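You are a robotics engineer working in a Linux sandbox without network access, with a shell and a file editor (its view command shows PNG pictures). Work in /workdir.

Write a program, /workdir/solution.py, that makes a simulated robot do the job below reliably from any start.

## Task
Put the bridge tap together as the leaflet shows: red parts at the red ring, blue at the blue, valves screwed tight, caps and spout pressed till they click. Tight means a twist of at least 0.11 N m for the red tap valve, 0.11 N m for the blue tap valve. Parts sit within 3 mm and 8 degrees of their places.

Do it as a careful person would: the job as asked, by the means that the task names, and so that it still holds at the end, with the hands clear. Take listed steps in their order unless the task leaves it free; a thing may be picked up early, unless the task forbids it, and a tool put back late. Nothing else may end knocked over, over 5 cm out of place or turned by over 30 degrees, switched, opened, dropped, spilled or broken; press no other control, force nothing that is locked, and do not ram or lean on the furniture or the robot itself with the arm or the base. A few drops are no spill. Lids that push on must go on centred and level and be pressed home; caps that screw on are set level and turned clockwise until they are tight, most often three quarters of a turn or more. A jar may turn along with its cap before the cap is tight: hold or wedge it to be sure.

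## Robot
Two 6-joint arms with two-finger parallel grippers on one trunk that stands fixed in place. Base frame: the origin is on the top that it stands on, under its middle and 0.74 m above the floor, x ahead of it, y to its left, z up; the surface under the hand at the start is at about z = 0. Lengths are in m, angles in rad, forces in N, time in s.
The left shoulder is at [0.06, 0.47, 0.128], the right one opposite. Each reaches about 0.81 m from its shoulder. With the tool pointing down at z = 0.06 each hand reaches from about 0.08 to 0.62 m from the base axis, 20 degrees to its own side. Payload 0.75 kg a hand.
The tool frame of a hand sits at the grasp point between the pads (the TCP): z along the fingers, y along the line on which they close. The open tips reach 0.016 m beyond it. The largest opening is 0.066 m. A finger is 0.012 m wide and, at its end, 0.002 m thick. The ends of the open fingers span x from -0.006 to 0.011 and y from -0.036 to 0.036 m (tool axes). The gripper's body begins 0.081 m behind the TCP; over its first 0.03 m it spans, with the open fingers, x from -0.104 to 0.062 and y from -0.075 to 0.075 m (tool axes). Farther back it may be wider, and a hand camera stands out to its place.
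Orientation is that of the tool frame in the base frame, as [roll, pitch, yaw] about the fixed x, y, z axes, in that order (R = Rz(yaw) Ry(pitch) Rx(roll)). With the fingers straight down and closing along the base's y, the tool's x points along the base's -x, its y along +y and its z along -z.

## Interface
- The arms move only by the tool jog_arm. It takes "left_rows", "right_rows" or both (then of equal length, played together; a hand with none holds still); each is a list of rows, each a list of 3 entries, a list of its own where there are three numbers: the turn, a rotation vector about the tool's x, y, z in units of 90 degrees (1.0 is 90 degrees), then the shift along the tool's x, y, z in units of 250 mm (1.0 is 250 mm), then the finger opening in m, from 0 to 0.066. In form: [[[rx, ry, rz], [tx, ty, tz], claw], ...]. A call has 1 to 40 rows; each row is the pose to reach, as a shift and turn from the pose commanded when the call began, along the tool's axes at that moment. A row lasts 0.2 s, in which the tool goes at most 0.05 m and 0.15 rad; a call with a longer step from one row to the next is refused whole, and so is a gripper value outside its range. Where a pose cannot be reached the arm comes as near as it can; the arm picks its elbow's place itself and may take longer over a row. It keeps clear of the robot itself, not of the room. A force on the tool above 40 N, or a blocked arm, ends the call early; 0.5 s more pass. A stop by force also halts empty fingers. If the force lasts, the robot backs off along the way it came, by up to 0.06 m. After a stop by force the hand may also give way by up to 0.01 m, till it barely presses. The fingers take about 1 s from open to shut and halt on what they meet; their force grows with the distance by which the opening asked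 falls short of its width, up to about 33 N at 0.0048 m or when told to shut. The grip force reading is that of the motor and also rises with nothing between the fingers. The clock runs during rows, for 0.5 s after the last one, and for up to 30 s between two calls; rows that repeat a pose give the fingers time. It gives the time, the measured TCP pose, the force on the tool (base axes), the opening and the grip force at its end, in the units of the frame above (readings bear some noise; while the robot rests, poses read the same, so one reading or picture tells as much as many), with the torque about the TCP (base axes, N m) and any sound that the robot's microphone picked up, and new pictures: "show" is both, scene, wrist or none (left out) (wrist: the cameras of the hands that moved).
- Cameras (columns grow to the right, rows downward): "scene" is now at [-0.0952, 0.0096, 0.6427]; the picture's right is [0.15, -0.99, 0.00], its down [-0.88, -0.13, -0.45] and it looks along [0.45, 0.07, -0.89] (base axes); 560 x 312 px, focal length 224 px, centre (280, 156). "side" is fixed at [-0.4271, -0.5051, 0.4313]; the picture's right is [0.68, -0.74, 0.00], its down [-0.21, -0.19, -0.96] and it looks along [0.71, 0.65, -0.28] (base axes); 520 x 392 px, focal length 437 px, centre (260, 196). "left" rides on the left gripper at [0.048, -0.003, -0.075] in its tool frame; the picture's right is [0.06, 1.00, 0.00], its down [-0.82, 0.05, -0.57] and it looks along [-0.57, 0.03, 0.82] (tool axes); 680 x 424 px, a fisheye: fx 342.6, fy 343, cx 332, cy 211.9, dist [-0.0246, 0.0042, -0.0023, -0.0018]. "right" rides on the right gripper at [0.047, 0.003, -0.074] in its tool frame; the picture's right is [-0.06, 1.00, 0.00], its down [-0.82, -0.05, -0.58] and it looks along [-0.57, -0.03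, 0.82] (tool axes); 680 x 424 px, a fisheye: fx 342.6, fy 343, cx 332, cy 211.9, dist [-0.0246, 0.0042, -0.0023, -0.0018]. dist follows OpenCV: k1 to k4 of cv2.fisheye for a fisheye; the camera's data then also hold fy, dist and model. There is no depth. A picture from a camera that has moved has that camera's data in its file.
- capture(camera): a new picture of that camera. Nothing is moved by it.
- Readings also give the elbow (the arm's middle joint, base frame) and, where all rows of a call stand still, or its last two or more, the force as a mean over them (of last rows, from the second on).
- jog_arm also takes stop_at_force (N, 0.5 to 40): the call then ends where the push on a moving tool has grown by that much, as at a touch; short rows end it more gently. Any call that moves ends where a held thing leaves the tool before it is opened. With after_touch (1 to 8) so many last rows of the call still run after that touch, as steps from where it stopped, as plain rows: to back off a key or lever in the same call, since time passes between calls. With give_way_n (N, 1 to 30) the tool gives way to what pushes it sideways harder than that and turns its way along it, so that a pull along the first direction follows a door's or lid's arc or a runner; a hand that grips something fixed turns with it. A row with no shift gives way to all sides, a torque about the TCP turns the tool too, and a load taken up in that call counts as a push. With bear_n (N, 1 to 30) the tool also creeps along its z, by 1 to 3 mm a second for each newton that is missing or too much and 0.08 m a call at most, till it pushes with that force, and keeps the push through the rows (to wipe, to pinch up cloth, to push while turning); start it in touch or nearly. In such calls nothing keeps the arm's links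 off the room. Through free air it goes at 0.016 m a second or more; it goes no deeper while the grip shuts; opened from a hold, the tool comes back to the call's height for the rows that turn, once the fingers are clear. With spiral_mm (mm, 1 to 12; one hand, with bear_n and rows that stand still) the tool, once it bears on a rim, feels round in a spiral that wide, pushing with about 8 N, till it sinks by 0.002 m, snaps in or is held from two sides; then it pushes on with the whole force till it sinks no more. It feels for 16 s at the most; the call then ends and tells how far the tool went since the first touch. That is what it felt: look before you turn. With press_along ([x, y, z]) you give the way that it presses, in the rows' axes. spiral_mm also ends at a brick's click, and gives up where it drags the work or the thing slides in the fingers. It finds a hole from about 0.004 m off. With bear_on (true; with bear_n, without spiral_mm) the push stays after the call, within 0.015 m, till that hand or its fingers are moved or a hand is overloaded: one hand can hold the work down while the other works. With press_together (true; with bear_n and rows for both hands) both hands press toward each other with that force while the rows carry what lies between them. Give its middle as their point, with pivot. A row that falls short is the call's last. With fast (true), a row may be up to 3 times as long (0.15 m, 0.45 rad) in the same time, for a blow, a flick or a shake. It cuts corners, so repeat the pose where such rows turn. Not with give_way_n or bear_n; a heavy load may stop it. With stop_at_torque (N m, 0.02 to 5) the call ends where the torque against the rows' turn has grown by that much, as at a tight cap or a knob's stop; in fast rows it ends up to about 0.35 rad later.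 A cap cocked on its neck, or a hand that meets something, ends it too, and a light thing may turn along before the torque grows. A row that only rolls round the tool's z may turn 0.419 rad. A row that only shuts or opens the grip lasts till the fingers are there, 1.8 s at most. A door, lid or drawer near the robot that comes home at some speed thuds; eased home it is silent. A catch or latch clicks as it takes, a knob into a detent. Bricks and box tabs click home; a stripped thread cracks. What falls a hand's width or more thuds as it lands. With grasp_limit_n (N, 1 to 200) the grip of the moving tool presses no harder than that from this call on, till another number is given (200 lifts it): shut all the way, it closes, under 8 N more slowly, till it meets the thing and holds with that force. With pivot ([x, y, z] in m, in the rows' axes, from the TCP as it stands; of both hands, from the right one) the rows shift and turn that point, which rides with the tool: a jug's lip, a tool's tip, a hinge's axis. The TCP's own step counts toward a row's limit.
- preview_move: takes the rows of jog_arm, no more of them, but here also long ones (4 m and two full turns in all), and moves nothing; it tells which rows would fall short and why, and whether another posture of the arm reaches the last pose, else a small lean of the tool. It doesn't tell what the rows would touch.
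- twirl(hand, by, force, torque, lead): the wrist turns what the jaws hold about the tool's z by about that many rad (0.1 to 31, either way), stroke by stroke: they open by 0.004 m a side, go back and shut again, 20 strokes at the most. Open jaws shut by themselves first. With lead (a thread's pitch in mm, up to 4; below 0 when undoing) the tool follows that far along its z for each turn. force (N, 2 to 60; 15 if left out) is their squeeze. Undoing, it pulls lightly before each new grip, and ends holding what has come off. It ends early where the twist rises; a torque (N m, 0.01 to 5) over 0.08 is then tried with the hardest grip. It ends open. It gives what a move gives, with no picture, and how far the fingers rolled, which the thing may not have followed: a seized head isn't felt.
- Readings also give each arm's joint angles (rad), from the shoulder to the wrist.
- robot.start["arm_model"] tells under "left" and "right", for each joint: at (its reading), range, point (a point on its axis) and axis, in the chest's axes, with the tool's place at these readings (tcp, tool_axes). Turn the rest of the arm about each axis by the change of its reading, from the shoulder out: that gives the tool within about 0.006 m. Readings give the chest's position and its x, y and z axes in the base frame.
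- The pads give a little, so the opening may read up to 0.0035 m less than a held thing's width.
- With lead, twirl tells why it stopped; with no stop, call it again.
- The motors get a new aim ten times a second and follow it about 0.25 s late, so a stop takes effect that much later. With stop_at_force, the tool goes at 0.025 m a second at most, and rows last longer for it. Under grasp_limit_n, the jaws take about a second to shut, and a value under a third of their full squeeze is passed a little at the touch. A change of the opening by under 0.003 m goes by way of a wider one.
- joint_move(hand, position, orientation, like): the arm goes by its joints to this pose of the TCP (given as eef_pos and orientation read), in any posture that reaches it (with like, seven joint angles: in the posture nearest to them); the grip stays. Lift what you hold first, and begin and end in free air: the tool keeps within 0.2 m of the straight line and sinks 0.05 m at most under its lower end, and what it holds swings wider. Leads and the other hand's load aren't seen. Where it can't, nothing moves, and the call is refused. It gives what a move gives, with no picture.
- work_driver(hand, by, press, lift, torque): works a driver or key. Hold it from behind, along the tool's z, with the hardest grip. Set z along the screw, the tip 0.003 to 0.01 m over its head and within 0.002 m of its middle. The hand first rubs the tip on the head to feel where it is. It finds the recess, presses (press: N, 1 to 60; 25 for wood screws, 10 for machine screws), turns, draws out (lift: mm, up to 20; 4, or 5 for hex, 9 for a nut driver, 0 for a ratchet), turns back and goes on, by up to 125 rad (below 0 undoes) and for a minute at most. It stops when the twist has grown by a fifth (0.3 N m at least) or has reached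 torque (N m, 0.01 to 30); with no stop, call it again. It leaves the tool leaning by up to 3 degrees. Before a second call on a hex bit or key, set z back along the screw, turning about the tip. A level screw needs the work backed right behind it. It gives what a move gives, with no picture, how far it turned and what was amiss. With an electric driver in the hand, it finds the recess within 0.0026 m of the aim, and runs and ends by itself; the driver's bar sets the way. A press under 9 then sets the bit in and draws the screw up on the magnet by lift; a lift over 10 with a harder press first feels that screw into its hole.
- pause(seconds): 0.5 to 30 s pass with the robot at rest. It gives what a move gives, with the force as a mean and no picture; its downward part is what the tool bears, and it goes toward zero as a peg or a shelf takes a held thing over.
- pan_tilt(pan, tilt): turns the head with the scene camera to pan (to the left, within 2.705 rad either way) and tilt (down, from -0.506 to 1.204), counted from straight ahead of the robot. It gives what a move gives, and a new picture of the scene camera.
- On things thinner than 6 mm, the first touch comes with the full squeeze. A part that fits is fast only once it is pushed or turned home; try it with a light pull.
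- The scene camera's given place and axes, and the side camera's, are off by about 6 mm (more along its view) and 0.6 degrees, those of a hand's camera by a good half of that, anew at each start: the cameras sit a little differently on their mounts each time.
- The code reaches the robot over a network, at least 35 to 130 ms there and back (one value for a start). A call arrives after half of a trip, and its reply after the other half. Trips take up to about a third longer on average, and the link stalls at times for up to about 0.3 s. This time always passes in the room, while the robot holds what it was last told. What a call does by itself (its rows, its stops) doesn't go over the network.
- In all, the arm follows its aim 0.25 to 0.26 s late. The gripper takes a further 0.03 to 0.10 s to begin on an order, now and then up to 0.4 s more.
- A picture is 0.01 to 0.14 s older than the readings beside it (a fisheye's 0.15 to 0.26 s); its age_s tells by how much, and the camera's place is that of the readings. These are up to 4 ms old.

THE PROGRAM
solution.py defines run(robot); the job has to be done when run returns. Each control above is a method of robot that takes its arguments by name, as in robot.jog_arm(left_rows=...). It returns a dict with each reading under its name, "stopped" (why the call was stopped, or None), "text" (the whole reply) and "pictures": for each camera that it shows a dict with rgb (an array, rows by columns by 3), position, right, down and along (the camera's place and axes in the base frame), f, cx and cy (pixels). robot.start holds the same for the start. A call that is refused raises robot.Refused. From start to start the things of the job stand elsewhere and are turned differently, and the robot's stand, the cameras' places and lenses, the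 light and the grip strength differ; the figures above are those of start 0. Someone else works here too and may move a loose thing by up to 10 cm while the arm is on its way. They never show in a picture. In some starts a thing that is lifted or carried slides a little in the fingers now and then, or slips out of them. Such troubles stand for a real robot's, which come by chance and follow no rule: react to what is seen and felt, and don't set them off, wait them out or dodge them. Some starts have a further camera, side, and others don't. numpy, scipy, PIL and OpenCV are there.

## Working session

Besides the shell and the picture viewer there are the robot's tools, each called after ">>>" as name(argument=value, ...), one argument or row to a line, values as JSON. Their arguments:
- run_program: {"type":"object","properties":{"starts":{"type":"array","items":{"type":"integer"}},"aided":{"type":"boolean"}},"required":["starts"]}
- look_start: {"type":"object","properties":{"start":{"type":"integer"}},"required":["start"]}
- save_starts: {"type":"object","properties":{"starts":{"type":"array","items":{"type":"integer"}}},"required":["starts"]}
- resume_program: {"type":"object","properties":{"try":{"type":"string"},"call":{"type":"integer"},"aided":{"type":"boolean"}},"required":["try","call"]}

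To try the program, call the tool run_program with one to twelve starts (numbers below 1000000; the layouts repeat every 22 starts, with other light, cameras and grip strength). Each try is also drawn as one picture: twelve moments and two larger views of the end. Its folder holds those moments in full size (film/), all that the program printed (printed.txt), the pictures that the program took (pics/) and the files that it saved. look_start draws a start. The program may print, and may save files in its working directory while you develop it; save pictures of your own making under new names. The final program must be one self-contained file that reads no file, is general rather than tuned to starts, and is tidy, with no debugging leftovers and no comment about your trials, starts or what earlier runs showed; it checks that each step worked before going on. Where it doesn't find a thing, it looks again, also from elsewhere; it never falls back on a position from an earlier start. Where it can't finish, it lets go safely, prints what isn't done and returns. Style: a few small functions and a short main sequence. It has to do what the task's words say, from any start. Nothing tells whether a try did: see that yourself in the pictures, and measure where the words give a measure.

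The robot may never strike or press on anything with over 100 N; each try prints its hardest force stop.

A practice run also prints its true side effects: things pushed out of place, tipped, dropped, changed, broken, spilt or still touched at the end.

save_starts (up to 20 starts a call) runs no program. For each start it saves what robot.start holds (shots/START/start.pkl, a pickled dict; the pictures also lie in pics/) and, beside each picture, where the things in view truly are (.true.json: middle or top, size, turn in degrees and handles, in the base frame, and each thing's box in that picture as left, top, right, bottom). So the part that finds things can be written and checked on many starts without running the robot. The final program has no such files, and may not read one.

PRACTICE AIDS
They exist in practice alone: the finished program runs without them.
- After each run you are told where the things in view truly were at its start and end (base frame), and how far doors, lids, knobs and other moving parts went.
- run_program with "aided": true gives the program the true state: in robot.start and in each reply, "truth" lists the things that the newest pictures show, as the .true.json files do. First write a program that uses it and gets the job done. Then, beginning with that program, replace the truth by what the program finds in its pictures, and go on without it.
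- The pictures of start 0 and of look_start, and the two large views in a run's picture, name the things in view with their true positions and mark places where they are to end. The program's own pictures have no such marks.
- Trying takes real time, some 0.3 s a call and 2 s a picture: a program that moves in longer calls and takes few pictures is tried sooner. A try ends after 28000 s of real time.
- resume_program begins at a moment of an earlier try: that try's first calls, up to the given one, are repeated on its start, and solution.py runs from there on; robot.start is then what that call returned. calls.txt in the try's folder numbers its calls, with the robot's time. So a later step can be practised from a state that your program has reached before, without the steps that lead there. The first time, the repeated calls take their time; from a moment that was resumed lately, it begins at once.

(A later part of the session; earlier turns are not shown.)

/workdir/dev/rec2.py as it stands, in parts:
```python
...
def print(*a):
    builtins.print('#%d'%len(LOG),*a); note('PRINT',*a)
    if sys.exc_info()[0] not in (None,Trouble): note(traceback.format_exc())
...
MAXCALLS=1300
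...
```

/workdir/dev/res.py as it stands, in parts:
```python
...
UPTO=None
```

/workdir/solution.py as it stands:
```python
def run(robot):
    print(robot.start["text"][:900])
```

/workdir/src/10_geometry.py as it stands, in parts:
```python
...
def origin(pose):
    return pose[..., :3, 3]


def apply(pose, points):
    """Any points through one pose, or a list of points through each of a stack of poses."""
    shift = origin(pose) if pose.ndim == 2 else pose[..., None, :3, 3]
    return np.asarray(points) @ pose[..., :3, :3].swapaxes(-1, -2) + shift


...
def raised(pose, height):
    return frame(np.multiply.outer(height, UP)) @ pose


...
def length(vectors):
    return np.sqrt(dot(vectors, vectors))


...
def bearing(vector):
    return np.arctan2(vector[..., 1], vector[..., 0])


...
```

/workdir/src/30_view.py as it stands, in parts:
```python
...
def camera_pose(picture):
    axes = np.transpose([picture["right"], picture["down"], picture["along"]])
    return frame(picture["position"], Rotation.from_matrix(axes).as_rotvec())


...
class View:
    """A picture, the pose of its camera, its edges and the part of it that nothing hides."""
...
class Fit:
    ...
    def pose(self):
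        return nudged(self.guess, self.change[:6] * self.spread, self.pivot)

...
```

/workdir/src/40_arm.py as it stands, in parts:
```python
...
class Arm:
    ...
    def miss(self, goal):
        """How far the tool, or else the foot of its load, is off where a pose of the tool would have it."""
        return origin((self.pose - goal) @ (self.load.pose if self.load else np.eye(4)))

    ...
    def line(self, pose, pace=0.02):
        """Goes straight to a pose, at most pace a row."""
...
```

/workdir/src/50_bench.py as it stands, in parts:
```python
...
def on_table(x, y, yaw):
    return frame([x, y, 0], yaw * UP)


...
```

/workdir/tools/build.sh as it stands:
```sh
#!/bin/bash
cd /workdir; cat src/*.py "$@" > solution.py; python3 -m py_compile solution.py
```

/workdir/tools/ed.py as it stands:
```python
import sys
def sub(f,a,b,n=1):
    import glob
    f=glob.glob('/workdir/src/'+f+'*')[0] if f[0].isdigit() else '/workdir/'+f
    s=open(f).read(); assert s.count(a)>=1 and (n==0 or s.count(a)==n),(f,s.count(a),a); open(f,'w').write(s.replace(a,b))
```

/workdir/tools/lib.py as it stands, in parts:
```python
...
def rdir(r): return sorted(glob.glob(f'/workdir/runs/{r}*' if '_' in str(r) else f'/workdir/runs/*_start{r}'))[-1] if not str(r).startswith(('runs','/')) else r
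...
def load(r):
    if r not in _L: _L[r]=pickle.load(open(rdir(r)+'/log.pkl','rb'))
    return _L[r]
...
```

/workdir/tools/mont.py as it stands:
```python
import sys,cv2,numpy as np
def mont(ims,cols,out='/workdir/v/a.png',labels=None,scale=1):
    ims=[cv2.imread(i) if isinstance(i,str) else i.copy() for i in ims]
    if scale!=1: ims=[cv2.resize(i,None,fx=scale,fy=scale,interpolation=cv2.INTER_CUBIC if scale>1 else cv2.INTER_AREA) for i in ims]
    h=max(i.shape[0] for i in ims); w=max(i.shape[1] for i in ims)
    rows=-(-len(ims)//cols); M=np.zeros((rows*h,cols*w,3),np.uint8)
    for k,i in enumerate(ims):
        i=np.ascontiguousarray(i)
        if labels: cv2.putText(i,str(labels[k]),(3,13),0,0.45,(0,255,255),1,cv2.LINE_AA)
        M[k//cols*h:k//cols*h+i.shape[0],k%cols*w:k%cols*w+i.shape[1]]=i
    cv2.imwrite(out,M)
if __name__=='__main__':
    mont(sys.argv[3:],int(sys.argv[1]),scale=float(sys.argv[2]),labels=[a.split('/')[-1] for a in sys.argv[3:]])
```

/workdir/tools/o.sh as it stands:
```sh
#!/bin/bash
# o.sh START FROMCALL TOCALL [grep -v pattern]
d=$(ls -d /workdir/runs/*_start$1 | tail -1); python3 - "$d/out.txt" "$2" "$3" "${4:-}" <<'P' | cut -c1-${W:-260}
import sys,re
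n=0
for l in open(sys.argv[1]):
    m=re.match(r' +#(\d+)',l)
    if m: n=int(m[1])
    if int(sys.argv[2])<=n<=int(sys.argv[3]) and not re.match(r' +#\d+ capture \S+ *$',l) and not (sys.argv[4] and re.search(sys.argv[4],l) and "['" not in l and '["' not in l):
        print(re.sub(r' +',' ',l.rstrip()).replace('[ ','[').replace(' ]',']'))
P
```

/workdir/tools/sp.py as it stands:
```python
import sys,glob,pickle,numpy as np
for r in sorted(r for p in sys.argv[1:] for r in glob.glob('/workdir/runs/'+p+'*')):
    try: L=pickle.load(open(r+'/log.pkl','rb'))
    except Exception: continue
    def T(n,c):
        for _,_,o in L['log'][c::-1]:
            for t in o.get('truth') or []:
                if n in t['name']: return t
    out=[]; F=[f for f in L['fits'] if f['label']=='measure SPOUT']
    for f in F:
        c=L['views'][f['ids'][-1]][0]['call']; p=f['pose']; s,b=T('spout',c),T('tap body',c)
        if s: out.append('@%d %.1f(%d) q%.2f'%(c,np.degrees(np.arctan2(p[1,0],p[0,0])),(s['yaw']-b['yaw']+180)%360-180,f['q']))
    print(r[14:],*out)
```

```bash
cd /workdir; printf 'def run(robot):\n    print(robot.start["right_eef_pos"], robot.start["right_orientation"], robot.start["left_eef_pos"])\n' > solution.py; cat tools/lib.py | head -30; cd runs/040_start158/pics; python3 - <<'E'
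import cv2,numpy as np
n=['458_right','467_left','469_left','473_left','475_left','488_left']
I=[cv2.putText(cv2.imread(k+'.png'),k,(5,18),0,.6,(0,255,255),2) for k in n]
cv2.imwrite('/workdir/v/a.png',np.vstack([np.hstack(I[i:i+2]) for i in (0,2,4)]))
E
```

```text
import glob,pickle,sys,os,json
sys.path.insert(0,'/workdir/tools')
exec(compile(''.join(open(f).read() for f in sorted(glob.glob('/workdir/src/*.py'))),'/workdir/solution.py','exec'))
from mont import mont
np.set_printoptions(precision=2,suppress=True,linewidth=190)
def rdir(r): return sorted(glob.glob(f'/workdir/runs/{r}*' if '_' in str(r) else f'/workdir/runs/*_start{r}'))[-1] if not str(r).startswith(('runs','/')) else r
_L={}
def load(r):
    if r not in _L: _L[r]=pickle.load(open(rdir(r)+'/log.pkl','rb'))
    return _L[r]
def img(r,i):
    F=sorted(glob.glob(f'{rdir(r)}/pics/*_'+dict(L='left',R='right',S='scene')[i[0]]+'.png'),key=lambda f:int(f.split('/')[-1].split('_')[0]))
    return cv2.imread(F[int(i[1:])-1+(dict(L='left',R='right',S='scene')[i[0]] in load(r)['log'][0][2].get('pictures',{}))])
def getview(r,i):
    lens,pose=load(r)['views'][i]; return View({**lens,'rgb':img(r,i)[...,::-1]},pose)
def overlay(im,pix,size=300,pad=15,col=(0,255,0),dots=True):
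    if size is None: k=1; lo=np.zeros(2); out=im.copy()
    else:
        p=np.clip(pix,0,im.shape[1::-1]); c=(p.min(0)+p.max(0))/2; h=(p.max(0)-p.min(0)).max()/2+pad; k=size/(2*h); lo=c-h
        out=cv2.warpAffine(im,np.array([[k,0,-lo[0]*k],[0,k,-lo[1]*k]]),(size,size),flags=cv2.INTER_CUBIC)
    if dots:
        for u in (pix-lo)*k: cv2.circle(out,tuple(np.round(u).astype(int)),1,col,-1)
    return out
def pstr(p): return '%s r%s'%((origin(p)*1e3).round(1),np.degrees(Rotation.from_matrix(p[:3,:3]).as_rotvec()).round(1))
def dstr(d): return '%s %s'%((d[:3]*1e3).round(1),np.degrees(d[3:]).round(1))
def bgr(v): return np.ascontiguousarray(v.lens['rgb'][...,::-1])
def rays(v,pix):
    u=(np.asarray(pix,float)-v.centre)/v.focus; r=length(u); a=np.arctan(r)
    if 'dist' in v.lens:
        for _ in range(8): a=r/v.widening(a)
```

>>> resume_program(
  try="040_start158",
  call=426,
)

```text
start 158: the program ran to its end; ended at 977 s after 0 calls; force stops 0; side effects: mt spout is still touched; picture: runs/043_start158/film.png
truly, at the start (base frame, m): bridge tap body middle [0.275, -0.027, 0.047], turned -140.0 degrees; valve shroud middle [0.347, 0.3, 0.022], turned 61.0 degrees; cross head middle [0.514, 0.408, 0.01], turned 90.0 degrees; valve shroud middle [0.34, 0.187, 0.022], turned -15.0 degrees; cross head middle [0.163, 0.266, 0.014], turned -65.0 degrees; red tap valve middle [0.45, 0.255, 0.05], turned 88.0 degrees; red index cap middle [0.262, -0.218, 0.017], turned -66.0 degrees; blue tap valve middle [0.504, 0.214, 0.041], turned 36.0 degrees; blue index cap middle [0.36, -0.306, 0.017], turned 68.0 degrees; swan neck spout middle [0.338, -0.372, 0.102], turned -86.0 degrees; bridge tap parts board middle [0.325, 0.275, 0.021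], turned -90.0 degrees; bridge tap parts board middle [0.294, -0.334, 0.05], turned -86.0 degrees; bridge tap leaflet middle [0.614, -0.061, 0.133], turned -81.0 degrees
truly, at the end (base frame, m): bridge tap body middle [0.27, -0.016, 0.047], turned -135.0 degrees; valve shroud middle [0.322, 0.036, 0.099], turned 32.0 degrees; cross head middle [0.217, -0.07, 0.122], turned 47.0 degrees; valve shroud middle [0.217, -0.071, 0.099], turned -45.0 degrees; cross head middle [0.322, 0.037, 0.122], turned 46.0 degrees; red tap valve middle [0.323, 0.037, 0.099], turned 75.0 degrees; red index cap middle [0.323, 0.037, 0.14], turned -125.0 degrees; blue tap valve middle [0.217, -0.07, 0.099], turned -9.0 degrees; blue index cap middle [0.217, -0.07, 0.14], turned 9.0 degrees; swan neck spout middle [0.235, 0.02, 0.191], turned -137.0 degrees; bridge tap parts board middle [0.325, 0.275, 0.021], turned -90.0 degrees; bridge tap leaflet middle [0.614, -0.061, 0.133], turned -81.0 degrees; bridge tap parts board middle [0.294, -0.334, 0.05], turned -86.0 degrees
truly, parts that move: brown spares box left lid wing turns from 90 (shut) to 0 (open) degrees: 0 at the start, 0 to 0 on the way, 0 at the end; brown spares box tuck flap turns from 90 (shut) to 0 (open) degrees: -0 at the start, -0 to -0 on the way, -0 at the end; brown spares box lid turns from 90 (shut) to 0 (open) degrees: -0 at the start, -0 to -0 on the way, -0 at the end
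[0.2361, 0.021, 0.2663] [-2.059, 0.166, -0.736] [0.1344, 0.0856, 0.1883]
```

View /workdir/v/a.png

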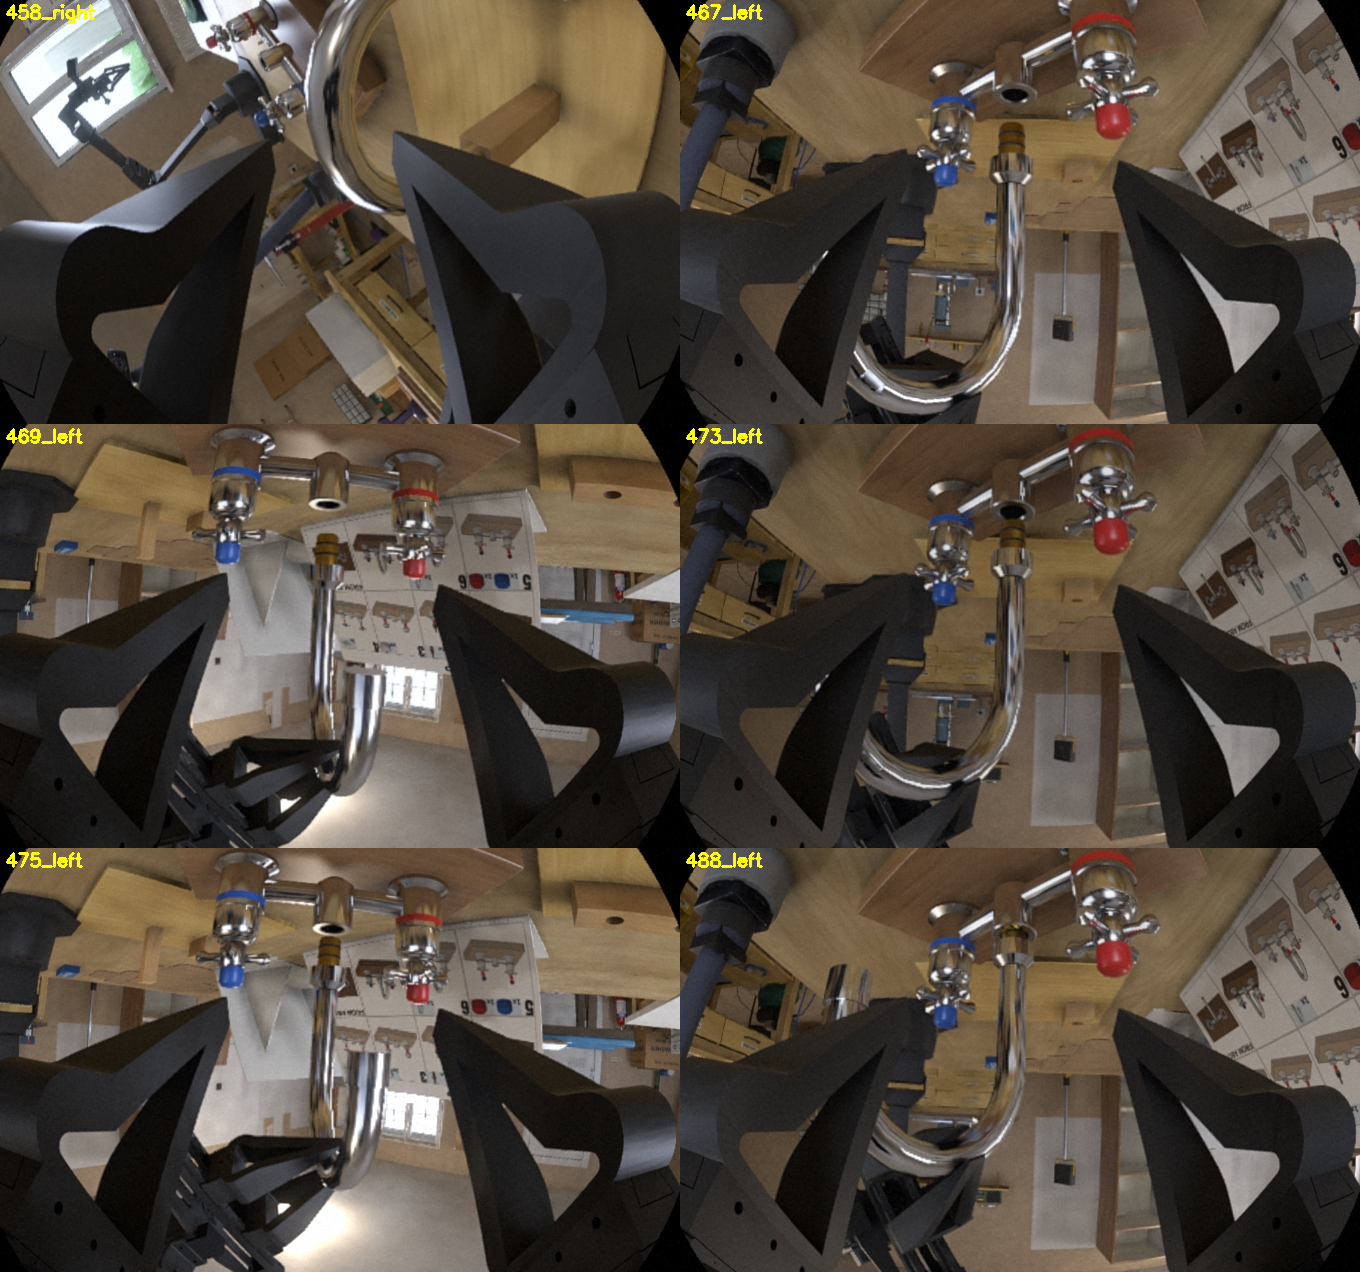

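```bash
cd /workdir; tools/build.sh; cd tools; export OMP_NUM_THREADS=1; cat > track.py <<'E'
# body's place in each hand picture of an unlogged run (camera poses as given)
from lib import *
d=rdir(sys.argv[1]); body=on_table(*map(float,sys.argv[2:4]),float(sys.argv[4])*DEG); last={}
for f in sorted(glob.glob(d+'/pics/*.json'),key=lambda f:int(f.split('/')[-1].split('_')[0])):
    n,cam=f.split('/')[-1][:-5].split('_')[:2]
    if cam not in('left','right') or not int(sys.argv[5])<=int(n)<=int(sys.argv[6]): continue
    p=json.load(open(f)); p['rgb']=cv2.imread(f[:-4]+'png')[...,::-1]; v=View(p,camera_pose(p))
    if length(origin(v.pose)-apply(body,.08*UP))>.3: continue
    ft=Fit([v],BODY,last.get(cam,body),(8,8,8,2,2,4))
    if ft.quality>.3: last[cam]=ft.pose; print(n,cam,'q%.2f'%ft.quality,(origin(ft.pose@SOCKET)[:2]*1e3).round(),round(bearing(ft.pose[:,0])/DEG),end=' | ')
E
python3 track.py 040_start158 0.275 -0.027 -140 0 470
```

```text
000 right q0.63 [286. -44.] -139 | 011 left q0.57 [275. -34.] -137 | 013 left q0.54 [278. -25.] -137 | 016 left q0.59 [273. -34.] -137 | 019 left q0.54 [272. -25.] -137 | 023 right q0.59 [286. -41.] -137 | 025 right q0.55 [283. -24.] -138 | 028 right q0.52 [282. -41.] -137 | 030 right q0.58 [291. -30.] -138 | 054 right q0.36 [277. -21.] -137 | 102 left q0.63 [271. -29.] -137 | 123 right q0.50 [290. -28.] -137 | 169 right q0.56 [289. -32.] -137 | 184 right q0.51 [286. -39.] -137 | 186 right q0.41 [287. -24.] -138 | 198 left q0.57 [279. -35.] -136 | 216 left q0.44 [277. -37.] -137 | 266 left q0.51 [275. -20.] -131 | 276 left q0.51 [274. -25.] -131 | 278 left q0.48 [270. -27.] -132 | 286 left q0.33 [287. -33.] -133 | 288 left q0.55 [267. -21.] -132 | 310 left q0.48 [267. -19.] -131 | 312 left q0.57 [264. -21.] -131 | 322 left q0.53 [275.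 -24.] -132 | 343 left q0.47 [275. -23.] -131 | 345 left q0.47 [270. -26.] -131 | 354 left q0.46 [265. -32.] -131 | 373 left q0.48 [266. -20.] -132 | 375 left q0.55 [263. -21.] -132 | 385 left q0.39 [269. -27.] -132 | 403 left q0.49 [274. -25.] -131 | 406 left q0.47 [270. -26.] -132 | 416 right q0.38 [275. -22.] -132 | 430 right q0.47 [284. -27.] -132 | 432 right q0.46 [284. -14.] -133 | 452 right q0.35 [290. -14.] -132 | 455 right q0.46 [280. -34.] -133 | 467 left q0.43 [272. -22.] -131 | 469 left q0.44 [272. -15.] -133 | 
```

```bash
cd /workdir/tools; cat > /tmp/e.py <<'E'
from ed import sub
sub('70','''        aligned = kind not in (HEADS, SPOUTS) or abs(miss[5]) < 4.5 * DEG
''','''        aligned = kind not in SQUARE or abs(miss[5]) < SQUARE[kind] + attempt * DEG / 4
''')
sub('70','''seat if kind in (HEADS, SPOUTS) else seat @''','''seat if kind in SQUARE else seat @''')
sub('70','''bench.body)[5]) > 3 * DEG''','''bench.body)[5]) > SQUARE[kind]''')
sub('70','''AT_SOCKET = raised(SOCKET, 0.015), 0.15, 1.0
''','''AT_SOCKET = raised(SOCKET, 0.015), 0.15, 1.0
SQUARE = {HEADS: 4.5 * DEG, SPOUTS: 2.5 * DEG}  # how far the parts that are not round may be turned off their seats
''')
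E
PYTHONPATH=.:$PYTHONPATH python3 /tmp/e.py; cd ..; cat > dev/x31.py <<'E'
FROM=[('037_start144',404),('037_start148',463),('036_start138',504),('037_start149',405),('037_start153',412)]; MAXCALLS=200; UPTO=9
_m=measure; NM=[]
def measure(*a):
    NM.append(1); SQUARE[SPOUTS]=-1 if len(NM)<3 else 2.5*DEG
    return _m(*a)
E
tools/build.sh dev/rec2.py dev/res.py dev/x31.py
```

```text
(no output)
```

>>> resume_program(
  try="037_start144",
  call=404,
  aided=true,
)

```text
start 144: the program ran to its end; ended at 1121 s after 82 calls; force stops 0; side effects: none; picture: runs/044_start144/film.png
truly, at the start (base frame, m): bridge tap body middle [0.258, 0.084, 0.047], turned 31.0 degrees; valve shroud middle [0.277, 0.441, 0.022], turned 151.0 degrees; cross head middle [0.564, 0.428, 0.01], turned -164.0 degrees; valve shroud middle [0.227, 0.381, 0.022], turned -9.0 degrees; cross head middle [0.187, 0.284, 0.019], turned 9.0 degrees; red tap valve middle [0.497, 0.364, 0.041], turned -12.0 degrees; red index cap middle [0.256, -0.13, 0.017], turned 171.0 degrees; blue tap valve middle [0.385, 0.269, 0.05], turned 26.0 degrees; blue index cap middle [0.433, -0.206, 0.017], turned -66.0 degrees; swan neck spout middle [0.344, -0.275, 0.102], turned -97.0 degrees; bridge tap parts board middle [0.325, 0.375, 0.021], turned -90.0 degrees; bridge tap parts board middle [0.308, -0.23, 0.05], turned -97.0 degrees; bridge tap leaflet middle [0.62, -0.001, 0.133], turned -82.0 degrees
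truly, at the end (base frame, m): bridge tap body middle [0.258, 0.086, 0.047], turned 32.0 degrees; valve shroud middle [0.322, 0.125, 0.099], turned 152.0 degrees; cross head middle [0.194, 0.047, 0.122], turned -150.0 degrees; valve shroud middle [0.193, 0.046, 0.099], turned -4.0 degrees; cross head middle [0.322, 0.125, 0.122], turned 30.0 degrees; red tap valve middle [0.194, 0.047, 0.099], turned -13.0 degrees; red index cap middle [0.194, 0.047, 0.14], turned -173.0 degrees; blue tap valve middle [0.322, 0.126, 0.099], turned 33.0 degrees; blue index cap middle [0.322, 0.126, 0.14], turned 40.0 degrees; swan neck spout middle [0.286, 0.041, 0.157], turned 32.0 degrees; bridge tap parts board middle [0.325, 0.375, 0.021], turned -90.0 degrees; brown spares box left lid wing middle [0.439, -0.609, 0.002], turned to 0.0 degrees (shut 90.0, open 0.0); bridge tap parts board middle [0.308, -0.23, 0.05], turned -97.0 degrees; brown spares box tuck flap middle [0.56, -0.518, 0.002], turned to -0.0 degrees (shut 90.0, open 0.0); brown spares box left back ear middle [0.425, -0.708, 0.002], turned to 0.0 degrees (shut 90.0, open 0.0); brown spares box lid middle [0.56, -0.611, 0.002], turned to -0.0 degrees (shut 90.0, open 0.0)
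truly, parts that move: brown spares box left lid wing turns from 90 (shut) to 0 (open) degrees: 0 at the start, 0 to 0 on the way, 0 at the end; brown spares box tuck flap turns from 90 (shut) to 0 (open) degrees: -0 at the start, -0 to -0 on the way, -0 at the end; brown spares box left back ear turns from 90 (shut) to 0 (open) degrees: 0 at the start, 0 to 0 on the way, 0 at the end; brown spares box lid turns from 90 (shut) to 0 (open) degrees: -0 at the start, -0 to -0 on the way, -0 at the end
```

>>> resume_program(
  try="037_start149",
  call=405,
  aided=true,
)

```text
start 149: the program ran to its end; ended at 1228 s after 82 calls; force stops 0; side effects: none; picture: runs/045_start149/film.png
truly, at the start (base frame, m): bridge tap body middle [0.189, 0.203, 0.047], turned -157.0 degrees; valve shroud middle [0.522, 0.528, 0.013], turned 64.0 degrees; cross head middle [0.18, 0.586, 0.019], turned 24.0 degrees; valve shroud middle [0.441, 0.109, 0.013], turned 150.0 degrees; cross head middle [0.276, 0.54, 0.019], turned 155.0 degrees; red tap valve middle [0.438, 0.508, 0.05], turned 166.0 degrees; red index cap middle [0.202, -0.114, 0.017], turned -11.0 degrees; blue tap valve middle [0.484, 0.443, 0.041], turned -112.0 degrees; blue index cap middle [0.305, -0.037, 0.017], turned 60.0 degrees; swan neck spout middle [0.349, -0.169, 0.102], turned -82.0 degrees; brown spares box left lid wing middle [0.439, -0.509, 0.002], turned to 0.0 degrees (shut 90.0, open 0.0); brown spares box left back ear middle [0.425, -0.608, 0.002], turned to 0.0 degrees (shut 90.0, open 0.0); brown spares box lid middle [0.56, -0.511, 0.002], turned to -0.0 degrees (shut 90.0, open 0.0); brown spares box tuck flap middle [0.56, -0.418, 0.002], turned to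 -0.0 degrees (shut 90.0, open 0.0); brown spares box back wall middle [0.56, -0.607, 0.002], turned to -0.0 degrees (shut 90.0, open 0.0); brown spares box left wall top middle [0.385, -0.705, 0.002], turned to 0.0 degrees (shut 90.0, open 0.0)
truly, at the end (base frame, m): bridge tap body middle [0.187, 0.205, 0.047], turned -158.0 degrees; valve shroud middle [0.116, 0.177, 0.099], turned 41.0 degrees; cross head middle [0.256, 0.233, 0.122], turned 20.0 degrees; valve shroud middle [0.256, 0.232, 0.099], turned 138.0 degrees; cross head middle [0.117, 0.178, 0.122], turned 112.0 degrees; red tap valve middle [0.256, 0.233, 0.099], turned 142.0 degrees; red index cap middle [0.256, 0.233, 0.14], turned 12.0 degrees; blue tap valve middle [0.117, 0.177, 0.099], turned -129.0 degrees; blue index cap middle [0.117, 0.177, 0.14], turned 71.0 degrees; swan neck spout middle [0.167, 0.255, 0.157], turned -158.0 degrees; bridge tap parts board middle [0.316, 0.485, 0.021], turned -89.0 degrees; brown spares box left lid wing middle [0.439, -0.509, 0.002], turned to 0.0 degrees (shut 90.0, open 0.0); brown spares box left back ear middle [0.425, -0.608, 0.002], turned to 0.0 degrees (shut 90.0, open 0.0); blue hinge carton middle [0.23, -0.68, 0.01], turned 86.0 degrees; brown spares box left inner wall middle [0.351, -0.705, 0.002], turned to 0.0 degrees (shut 90.0, open 0.0); brown spares box left wall top middle [0.385, -0.705, 0.002], turned to 0.0 degrees (shut 90.0, open 0.0)
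truly, parts that move: brown spares box left lid wing turns from 90 (shut) to 0 (open) degrees: 0 at the start, 0 to 0 on the way, 0 at the end; brown spares box left back ear turns from 90 (shut) to 0 (open) degrees: 0 at the start, 0 to 0 on the way, 0 at the end; brown spares box lid turns from 90 (shut) to 0 (open) degrees: -0 at the start, -0 to -0 on the way, -0 at the end; brown spares box tuck flap turns from 90 (shut) to 0 (open) degrees: -0 at the start, -0 to -0 on the way, -0 at the end; brown spares box back wall turns from 90 (shut) to 0 (open) degrees: -0 at the start, -0 to -0 on the way, -0 at the end; brown spares box left wall top turns from 90 (shut) to 0 (open) degrees: 0 at the start, 0 to 0 on the way, 0 at the end; brown spares box left inner wall turns from 90 (shut) to 0 (open) degrees: 0 at the start, 0 to 0 on the way, 0 at the end; brown spares box right lid wing turns from 90 (shut) to 0 (open) degrees: 0 at the start, 0 to 0 on the way, 0 at the end
```

>>> resume_program(
  try="036_start138",
  call=504,
  aided=true,
)

```text
start 138: the program ran to its end; ended at 1319 s after 87 calls; force stops 0; side effects: none; picture: runs/046_start138/film.png
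truly, at the start (base frame, m): bridge tap body middle [0.285, -0.012, 0.047], turned -93.0 degrees; valve shroud middle [0.443, 0.097, 0.013], turned 113.0 degrees; cross head middle [0.195, 0.269, 0.019], turned -68.0 degrees; valve shroud middle [0.104, 0.119, 0.013], turned 103.0 degrees; cross head middle [0.366, 0.447, 0.014], turned -129.0 degrees; red tap valve middle [0.379, 0.354, 0.054], turned -88.0 degrees; red index cap middle [0.267, -0.35, 0.017], turned 161.0 degrees; blue tap valve middle [0.434, 0.322, 0.05], turned -33.0 degrees; blue index cap middle [0.43, -0.307, 0.017], turned 5.0 degrees; swan neck spout middle [0.324, -0.399, 0.102], turned -97.0 degrees; bridge tap parts board middle [0.301, 0.306, 0.021], turned -88.0 degrees; bridge tap leaflet middle [0.599, -0.103, 0.133], turned -92.0 degrees; bridge tap parts board middle [0.287, -0.355, 0.05], turned -97.0 degrees
truly, at the end (base frame, m): bridge tap body middle [0.281, -0.014, 0.047], turned -93.0 degrees; valve shroud middle [0.285, 0.061, 0.099], turned 124.0 degrees; cross head middle [0.278, -0.089, 0.122], turned -2.0 degrees; valve shroud middle [0.279, -0.089, 0.099], turned 85.0 degrees; cross head middle [0.284, 0.061, 0.122], turned -94.0 degrees; red tap valve middle [0.284, 0.061, 0.099], turned -59.0 degrees; red index cap middle [0.284, 0.061, 0.14], turned -36.0 degrees; blue tap valve middle [0.278, -0.089, 0.099], turned 41.0 degrees; blue index cap middle [0.278, -0.089, 0.14], turned -12.0 degrees; swan neck spout middle [0.228, -0.01, 0.157], turned -94.0 degrees; bridge tap parts board middle [0.287, -0.355, 0.05], turned -97.0 degrees; bridge tap parts board middle [0.301, 0.305, 0.021], turned -88.0 degrees; brown spares box left lid wing middle [0.439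, -0.709, 0.002], turned to 0.0 degrees (shut 90.0, open 0.0); brown spares box tuck flap middle [0.56, -0.618, 0.002], turned to -0.0 degrees (shut 90.0, open 0.0)
truly, parts that move: brown spares box left lid wing turns from 90 (shut) to 0 (open) degrees: 0 at the start, 0 to 0 on the way, 0 at the end; brown spares box tuck flap turns from 90 (shut) to 0 (open) degrees: -0 at the start, -0 to -0 on the way, -0 at the end; brown spares box lid turns from 90 (shut) to 0 (open) degrees: -0 at the start, -0 to -0 on the way, -0 at the end; brown spares box left back ear turns from 90 (shut) to 0 (open) degrees: 0 at the start, 0 to 0 on the way, 0 at the end
```

```bash
cd /workdir/tools; for r in 044 045 046; do python3 sm.py $r; done; python3 sp.py 044 045 046; for r in 044_start144 045_start149 046_start138; do grep -o -E "^  #[0-9]+|heard[^']*|== adjust" ../runs/$r/out.txt | grep -B1 -E "heard|adjust" | tr '\n' ' ' | sed 's/-- //g'; echo; done
```

```text
## 044_start144
 | msp@0 TpwwwmADJTmADJTm <cpu 74.> 
## 045_start149
 | msp@0 TpwwwmADJTmADJT{#69 pop}m <cpu 94.> 
## 046_start138
 | msp@0 TpwwwmADJT{#52 pop}mADJT{#72 pop}m <cpu 56.> 
044_start144 @48 -0.5(0) q0.41 @48 -0.3(0) q0.41 @65 0.7(0) q0.40 @65 0.7(0) q0.40 @81 0.7(0) q0.39 @81 0.8(0) q0.40
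045_start149 @46 0.5(0) q0.37 @46 0.4(0) q0.35 @62 -0.2(0) q0.38 @62 -0.3(0) q0.38 @81 -0.1(0) q0.40 @81 -0.2(0) q0.41
046_start138 @46 1.3(0) q0.49 @46 1.3(0) q0.48 @65 -0.7(-1) q0.46 @65 -0.7(-1) q0.46 @86 -1.0(-1) q0.45 @86 -1.0(-1) q0.46
  #40 heard: snap   #48 == adjust   #65 == adjust 
  #38 heard: snap   #46 == adjust   #62 == adjust   #69 heard: pop   #73 heard: snap 
  #38 heard: snap   #46 == adjust   #52 heard: pop   #57 heard: snap   #65 == adjust   #72 heard: pop   #78 heard: snap 
```

```bash
cd /workdir/tools; W=170 ./o.sh 144 49 60 'fit views' | head -24; W=170 ./o.sh 149 50 56 'fit views' | head -10;  W=170 ./o.sh 149 67 74 'fit views' | head -12
```

```text
 #49 t1044 r 18 [316.7 -469.7 303.5] lag [-0.4 -0.1 0.1] F [9.6 -0.1 4.2] Tz -0.08 w66.0
 #50 t1047 l 14 [277. 67.9 278.7] lag [0.5 2.2 -0.5] F [-4. 8.8 -5.1] Tz 0.06 w34.0
 fit take_hold SPOUT L7 q0.48 [264.9 78.8 67.3] lean 0.6@53 yaw 31.2 chg [1.4 -3.1 -0.2] [0.1 -0. 0.7] TRUE d[7.2 -7. -1.5] yaw 32.0 tilt 0 z 0.069
 #52 t1049 l 5 [282.8 53.9 256.2] lag [-0.2 1.3 -0.4] F [0.4 -1. 5.8] Tz -0.01 w34.0
 #53 t1051 l 6 [287.9 43.2 233.9] lag [-0.7 0.2 -0.3] F [1.2 -1.6 5.9] Tz 0.04 w34.0
 #54 t1052 l 1 [288.8 43.5 232.9] lag [0.2 0.5 -1.3] F [0.9 0.2 3.7] Tz 0.02 w14.9
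 #55 t1054 l 6 [288.8 43.4 232.9] lag [-1.1 5.1 -10.] F [-5.8 13.5 -16.] Tz -0.12 w14.9
 #56 t1055 l 4 {'stop_at_torque': 0.3} [288.8 43.4 232.9] lag [-1. 5.5 -9.9] F [-7.1 13.3 -14.6] Tz -0.06 w14.9
 #57 t1057 l 5 [288.8 43.4 232.9] lag [-0.5 5.7 -6.] F [1.7 -1.1 3.1] Tz -0.07 w14.9
 #58 t1058 l 1 [287.4 41.6 233.3] lag [-0.4 -0.1 -6.7] F [1.3 -0.8 2.3] Tz -0.02 w30.7
 #59 t1060 l 8 [277.2 59.9 278.8] lag [1. 0.3 0.2] F [1.8 -2. -5.2] Tz -0.03 w30.7
== measure
 #60 t1064 l 8 [195.4 177.4 205.3] lag [0.2 1.2 0.] F [3.7 -8.1 3.1] Tz 0.15 w65.7
 #50 t1146 l 6 [169.9 245.6 238.9] lag [-0.3 1.2 1.] F [0.1 0.2 5.3] Tz -0.07 w33.8
 #51 t1148 l 1 [169.9 245.4 238.2] lag [-0.2 1. 0.3] F [2.6 0.4 6.6] Tz -0.15 w17.3
 #52 t1150 l 6 [170.1 245. 238.9] lag [-4.8 9. -11.3] F [-5.7 6. -16.5] Tz 0.1 w17.3
 #53 t1151 l 4 {'stop_at_torque': 0.3} [170.2 245. 239.] lag [-5.3 8.8 -11.3] F [-7.2 6.9 -15.7] Tz 0.17 w17.3
 #54 t1152 l 5 [170.9 243.4 239.7] lag [-3.1 5.1 -6.1] F [-3.6 3.7 4.2] Tz -0.02 w17.3
 #55 t1154 l 1 [172.6 242.6 241.4] lag [0.6 1.1 -3.4] F [1.3 -0.9 2.5] Tz -0.04 w33.4
 #56 t1156 l 8 [160.6 274. 278.] lag [0.6 -0.4 0.2] F [2.3 -1.5 -6.3] Tz 0.01 w33.4
== measure
 #67 t1189 l 1 [170.7 244.1 236.7] lag [0.2 0.4 -1.3] F [0.7 0.9 2.4] Tz 0.06 w17.3
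 #68 t1191 l 6 [170.7 243.8 237.3] lag [-0.9 7.9 -12.5] F [-1.8 5.9 -19.] Tz 0.05 w17.3
 #69 t1192 l 4 {'stop_at_torque': 0.3} [169.8 241.3 243.] lag [-0.9 4. -6.4] F [0.3 -0.7 -6.8] Tz 0.01 w17.3 ['heard: pop']
 #70 t1194 l 5 [169.8 240.8 241.3] lag [-0.4 2. -3.8] F [1.3 -4.4 4.3] Tz 0.01 w17.3
 #71 t1196 l 5 [170. 240.4 238.9] lag [0.4 0.9 -2.] F [1.1 -3.7 6.1] Tz -0.01 w17.3
 #72 t1197 l 5 [170.1 240.5 238.5] lag [0.9 -0.4 2.] F [0.3 -2.6 8.4] Tz -0.03 w17.3
 #73 t1199 l 5 [170. 240.7 237.5] lag [1.5 -1.6 5.5] F [-3.2 4.7 13.] Tz -0.02 w17.3 ['heard: snap']
 #74 t1201 l 1 [170. 240.9 237.9] lag [0.5 0.1 5.3] F [2.2 -1.2 2.2] Tz -0.06 w33.4
```

```bash
cd /workdir/tools; cat > /tmp/e.py <<'E'
from ed import sub
sub('70','''    arm.line(free[0], 0.004)
''','''    for pull in (0, 0.004, 0.008):
        arm.line(raised(free[0], pull), 0.004)
        if kind is not SPOUTS or not arm.load.fast:
            break
''')
E
PYTHONPATH=.:$PYTHONPATH python3 /tmp/e.py; cd ..; tools/build.sh dev/rec2.py dev/res.py dev/x31.py
```

```text
(no output)
```

>>> resume_program(
  try="037_start144",
  call=404,
  aided=true,
)

```text
start 144: the program ran to its end; ended at 1124 s after 91 calls; force stops 0; side effects: none; picture: runs/047_start144/film.png
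truly, at the start (base frame, m): bridge tap body middle [0.258, 0.084, 0.047], turned 31.0 degrees; valve shroud middle [0.277, 0.441, 0.022], turned 151.0 degrees; cross head middle [0.564, 0.428, 0.01], turned -164.0 degrees; valve shroud middle [0.227, 0.381, 0.022], turned -9.0 degrees; cross head middle [0.187, 0.284, 0.019], turned 9.0 degrees; red tap valve middle [0.497, 0.364, 0.041], turned -12.0 degrees; red index cap middle [0.256, -0.13, 0.017], turned 171.0 degrees; blue tap valve middle [0.385, 0.269, 0.05], turned 26.0 degrees; blue index cap middle [0.433, -0.206, 0.017], turned -66.0 degrees; swan neck spout middle [0.344, -0.275, 0.102], turned -97.0 degrees; bridge tap parts board middle [0.325, 0.375, 0.021], turned -90.0 degrees; bridge tap parts board middle [0.308, -0.23, 0.05], turned -97.0 degrees; bridge tap leaflet middle [0.62, -0.001, 0.133], turned -82.0 degrees
truly, at the end (base frame, m): bridge tap body middle [0.257, 0.086, 0.047], turned 31.0 degrees; valve shroud middle [0.321, 0.125, 0.099], turned 152.0 degrees; cross head middle [0.194, 0.047, 0.122], turned -150.0 degrees; valve shroud middle [0.193, 0.047, 0.099], turned -5.0 degrees; cross head middle [0.321, 0.126, 0.122], turned 30.0 degrees; red index cap middle [0.193, 0.047, 0.14], turned -173.0 degrees; blue index cap middle [0.321, 0.125, 0.14], turned 40.0 degrees; swan neck spout middle [0.285, 0.041, 0.157], turned 31.0 degrees; bridge tap parts board middle [0.325, 0.375, 0.021], turned -90.0 degrees; brown spares box left lid wing middle [0.439, -0.609, 0.002], turned to 0.0 degrees (shut 90.0, open 0.0); bridge tap parts board middle [0.308, -0.23, 0.05], turned -97.0 degrees; brown spares box tuck flap middle [0.56, -0.518, 0.002], turned to -0.0 degrees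 (shut 90.0, open 0.0); brown spares box left back ear middle [0.425, -0.708, 0.002], turned to 0.0 degrees (shut 90.0, open 0.0); brown spares box lid middle [0.56, -0.611, 0.002], turned to -0.0 degrees (shut 90.0, open 0.0); blue hinge carton middle [0.23, -0.78, 0.01], turned 86.0 degrees
truly, parts that move: brown spares box tuck flap turns from 90 (shut) to 0 (open) degrees: -0 at the start, -0 to -0 on the way, -0 at the end; brown spares box left lid wing turns from 90 (shut) to 0 (open) degrees: 0 at the start, 0 to 0 on the way, 0 at the end; brown spares box lid turns from 90 (shut) to 0 (open) degrees: -0 at the start, -0 to -0 on the way, -0 at the end; brown spares box left back ear turns from 90 (shut) to 0 (open) degrees: 0 at the start, 0 to 0 on the way, 0 at the end
```

>>> resume_program(
  try="037_start149",
  call=405,
  aided=true,
)

```text
start 149: the program ran to its end; ended at 1236 s after 87 calls; force stops 0; side effects: none; picture: runs/048_start149/film.png
truly, at the start (base frame, m): bridge tap body middle [0.189, 0.203, 0.047], turned -157.0 degrees; valve shroud middle [0.522, 0.528, 0.013], turned 64.0 degrees; cross head middle [0.18, 0.586, 0.019], turned 24.0 degrees; valve shroud middle [0.441, 0.109, 0.013], turned 150.0 degrees; cross head middle [0.276, 0.54, 0.019], turned 155.0 degrees; red tap valve middle [0.438, 0.508, 0.05], turned 166.0 degrees; red index cap middle [0.202, -0.114, 0.017], turned -11.0 degrees; blue tap valve middle [0.484, 0.443, 0.041], turned -112.0 degrees; blue index cap middle [0.305, -0.037, 0.017], turned 60.0 degrees; swan neck spout middle [0.349, -0.169, 0.102], turned -82.0 degrees; brown spares box left lid wing middle [0.439, -0.509, 0.002], turned to 0.0 degrees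 (shut 90.0, open 0.0); brown spares box left back ear middle [0.425, -0.608, 0.002], turned to 0.0 degrees (shut 90.0, open 0.0); brown spares box lid middle [0.56, -0.511, 0.002], turned to -0.0 degrees (shut 90.0, open 0.0); brown spares box tuck flap middle [0.56, -0.418, 0.002], turned to -0.0 degrees (shut 90.0, open 0.0); brown spares box back wall middle [0.56, -0.607, 0.002], turned to -0.0 degrees (shut 90.0, open 0.0); brown spares box left wall top middle [0.385, -0.705, 0.002], turned to 0.0 degrees (shut 90.0, open 0.0)
truly, at the end (base frame, m): bridge tap body middle [0.187, 0.205, 0.047], turned -158.0 degrees; valve shroud middle [0.116, 0.177, 0.099], turned 41.0 degrees; cross head middle [0.257, 0.232, 0.122], turned 20.0 degrees; valve shroud middle [0.256, 0.232, 0.099], turned 138.0 degrees; cross head middle [0.117, 0.177, 0.122], turned 112.0 degrees; red index cap middle [0.256, 0.233, 0.14], turned 12.0 degrees; blue index cap middle [0.117, 0.177, 0.14], turned 71.0 degrees; swan neck spout middle [0.167, 0.255, 0.157], turned -158.0 degrees; bridge tap parts board middle [0.316, 0.485, 0.021], turned -89.0 degrees; brown spares box left lid wing middle [0.439, -0.509, 0.002], turned to 0.0 degrees (shut 90.0, open 0.0); brown spares box left back ear middle [0.425, -0.608, 0.002], turned to 0.0 degrees (shut 90.0, open 0.0); blue hinge carton middle [0.23, -0.68, 0.01], turned 86.0 degrees; brown spares box left inner wall middle [0.351, -0.705, 0.002], turned to 0.0 degrees (shut 90.0, open 0.0); brown spares box left wall top middle [0.385, -0.705, 0.002], turned to 0.0 degrees (shut 90.0, open 0.0); brown spares box lid middle [0.56, -0.511, 0.002], turned to -0.0 degrees (shut 90.0, open 0.0); brown spares box tuck flap middle [0.56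, -0.418, 0.002], turned to -0.0 degrees (shut 90.0, open 0.0)
truly, parts that move: brown spares box left lid wing turns from 90 (shut) to 0 (open) degrees: 0 at the start, 0 to 0 on the way, 0 at the end; brown spares box left back ear turns from 90 (shut) to 0 (open) degrees: 0 at the start, 0 to 0 on the way, 0 at the end; brown spares box lid turns from 90 (shut) to 0 (open) degrees: -0 at the start, -0 to -0 on the way, -0 at the end; brown spares box tuck flap turns from 90 (shut) to 0 (open) degrees: -0 at the start, -0 to -0 on the way, -0 at the end; brown spares box back wall turns from 90 (shut) to 0 (open) degrees: -0 at the start, -0 to -0 on the way, -0 at the end; brown spares box left wall top turns from 90 (shut) to 0 (open) degrees: 0 at the start, 0 to 0 on the way, 0 at the end; brown spares box left inner wall turns from 90 (shut) to 0 (open) degrees: 0 at the start, 0 to 0 on the way, 0 at the end; brown spares box left outer wall turns from 90 (shut) to 0 (open) degrees: 0 at the start, 0 to 0 on the way, 0 at the end
```

```bash
cd /workdir; tools/build.sh; cat src/*.py | cmp - solution.py && echo same; awk 'length>120' solution.py | wc -l; wc solution.py; python3 -m pyflakes solution.py 2>&1 | head; cd tools; export PYTHONPATH=.:$PYTHONPATH; python3 sm.py 047 | tail -30; python3 sm.py 048 | tail -30
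```

```text
same
0
 1621  9838 80390 solution.py
python3.13: No module named pyflakes
## 047_start144
 | msp@0 TpwwwmADJT{#55 pop}mADJT{#77 pop}m <cpu 65.> 
## 048_start149
 | msp@0 TpwwwmADJT{#54 pop}mADJT{#73 pop}m <cpu 93.> 
```

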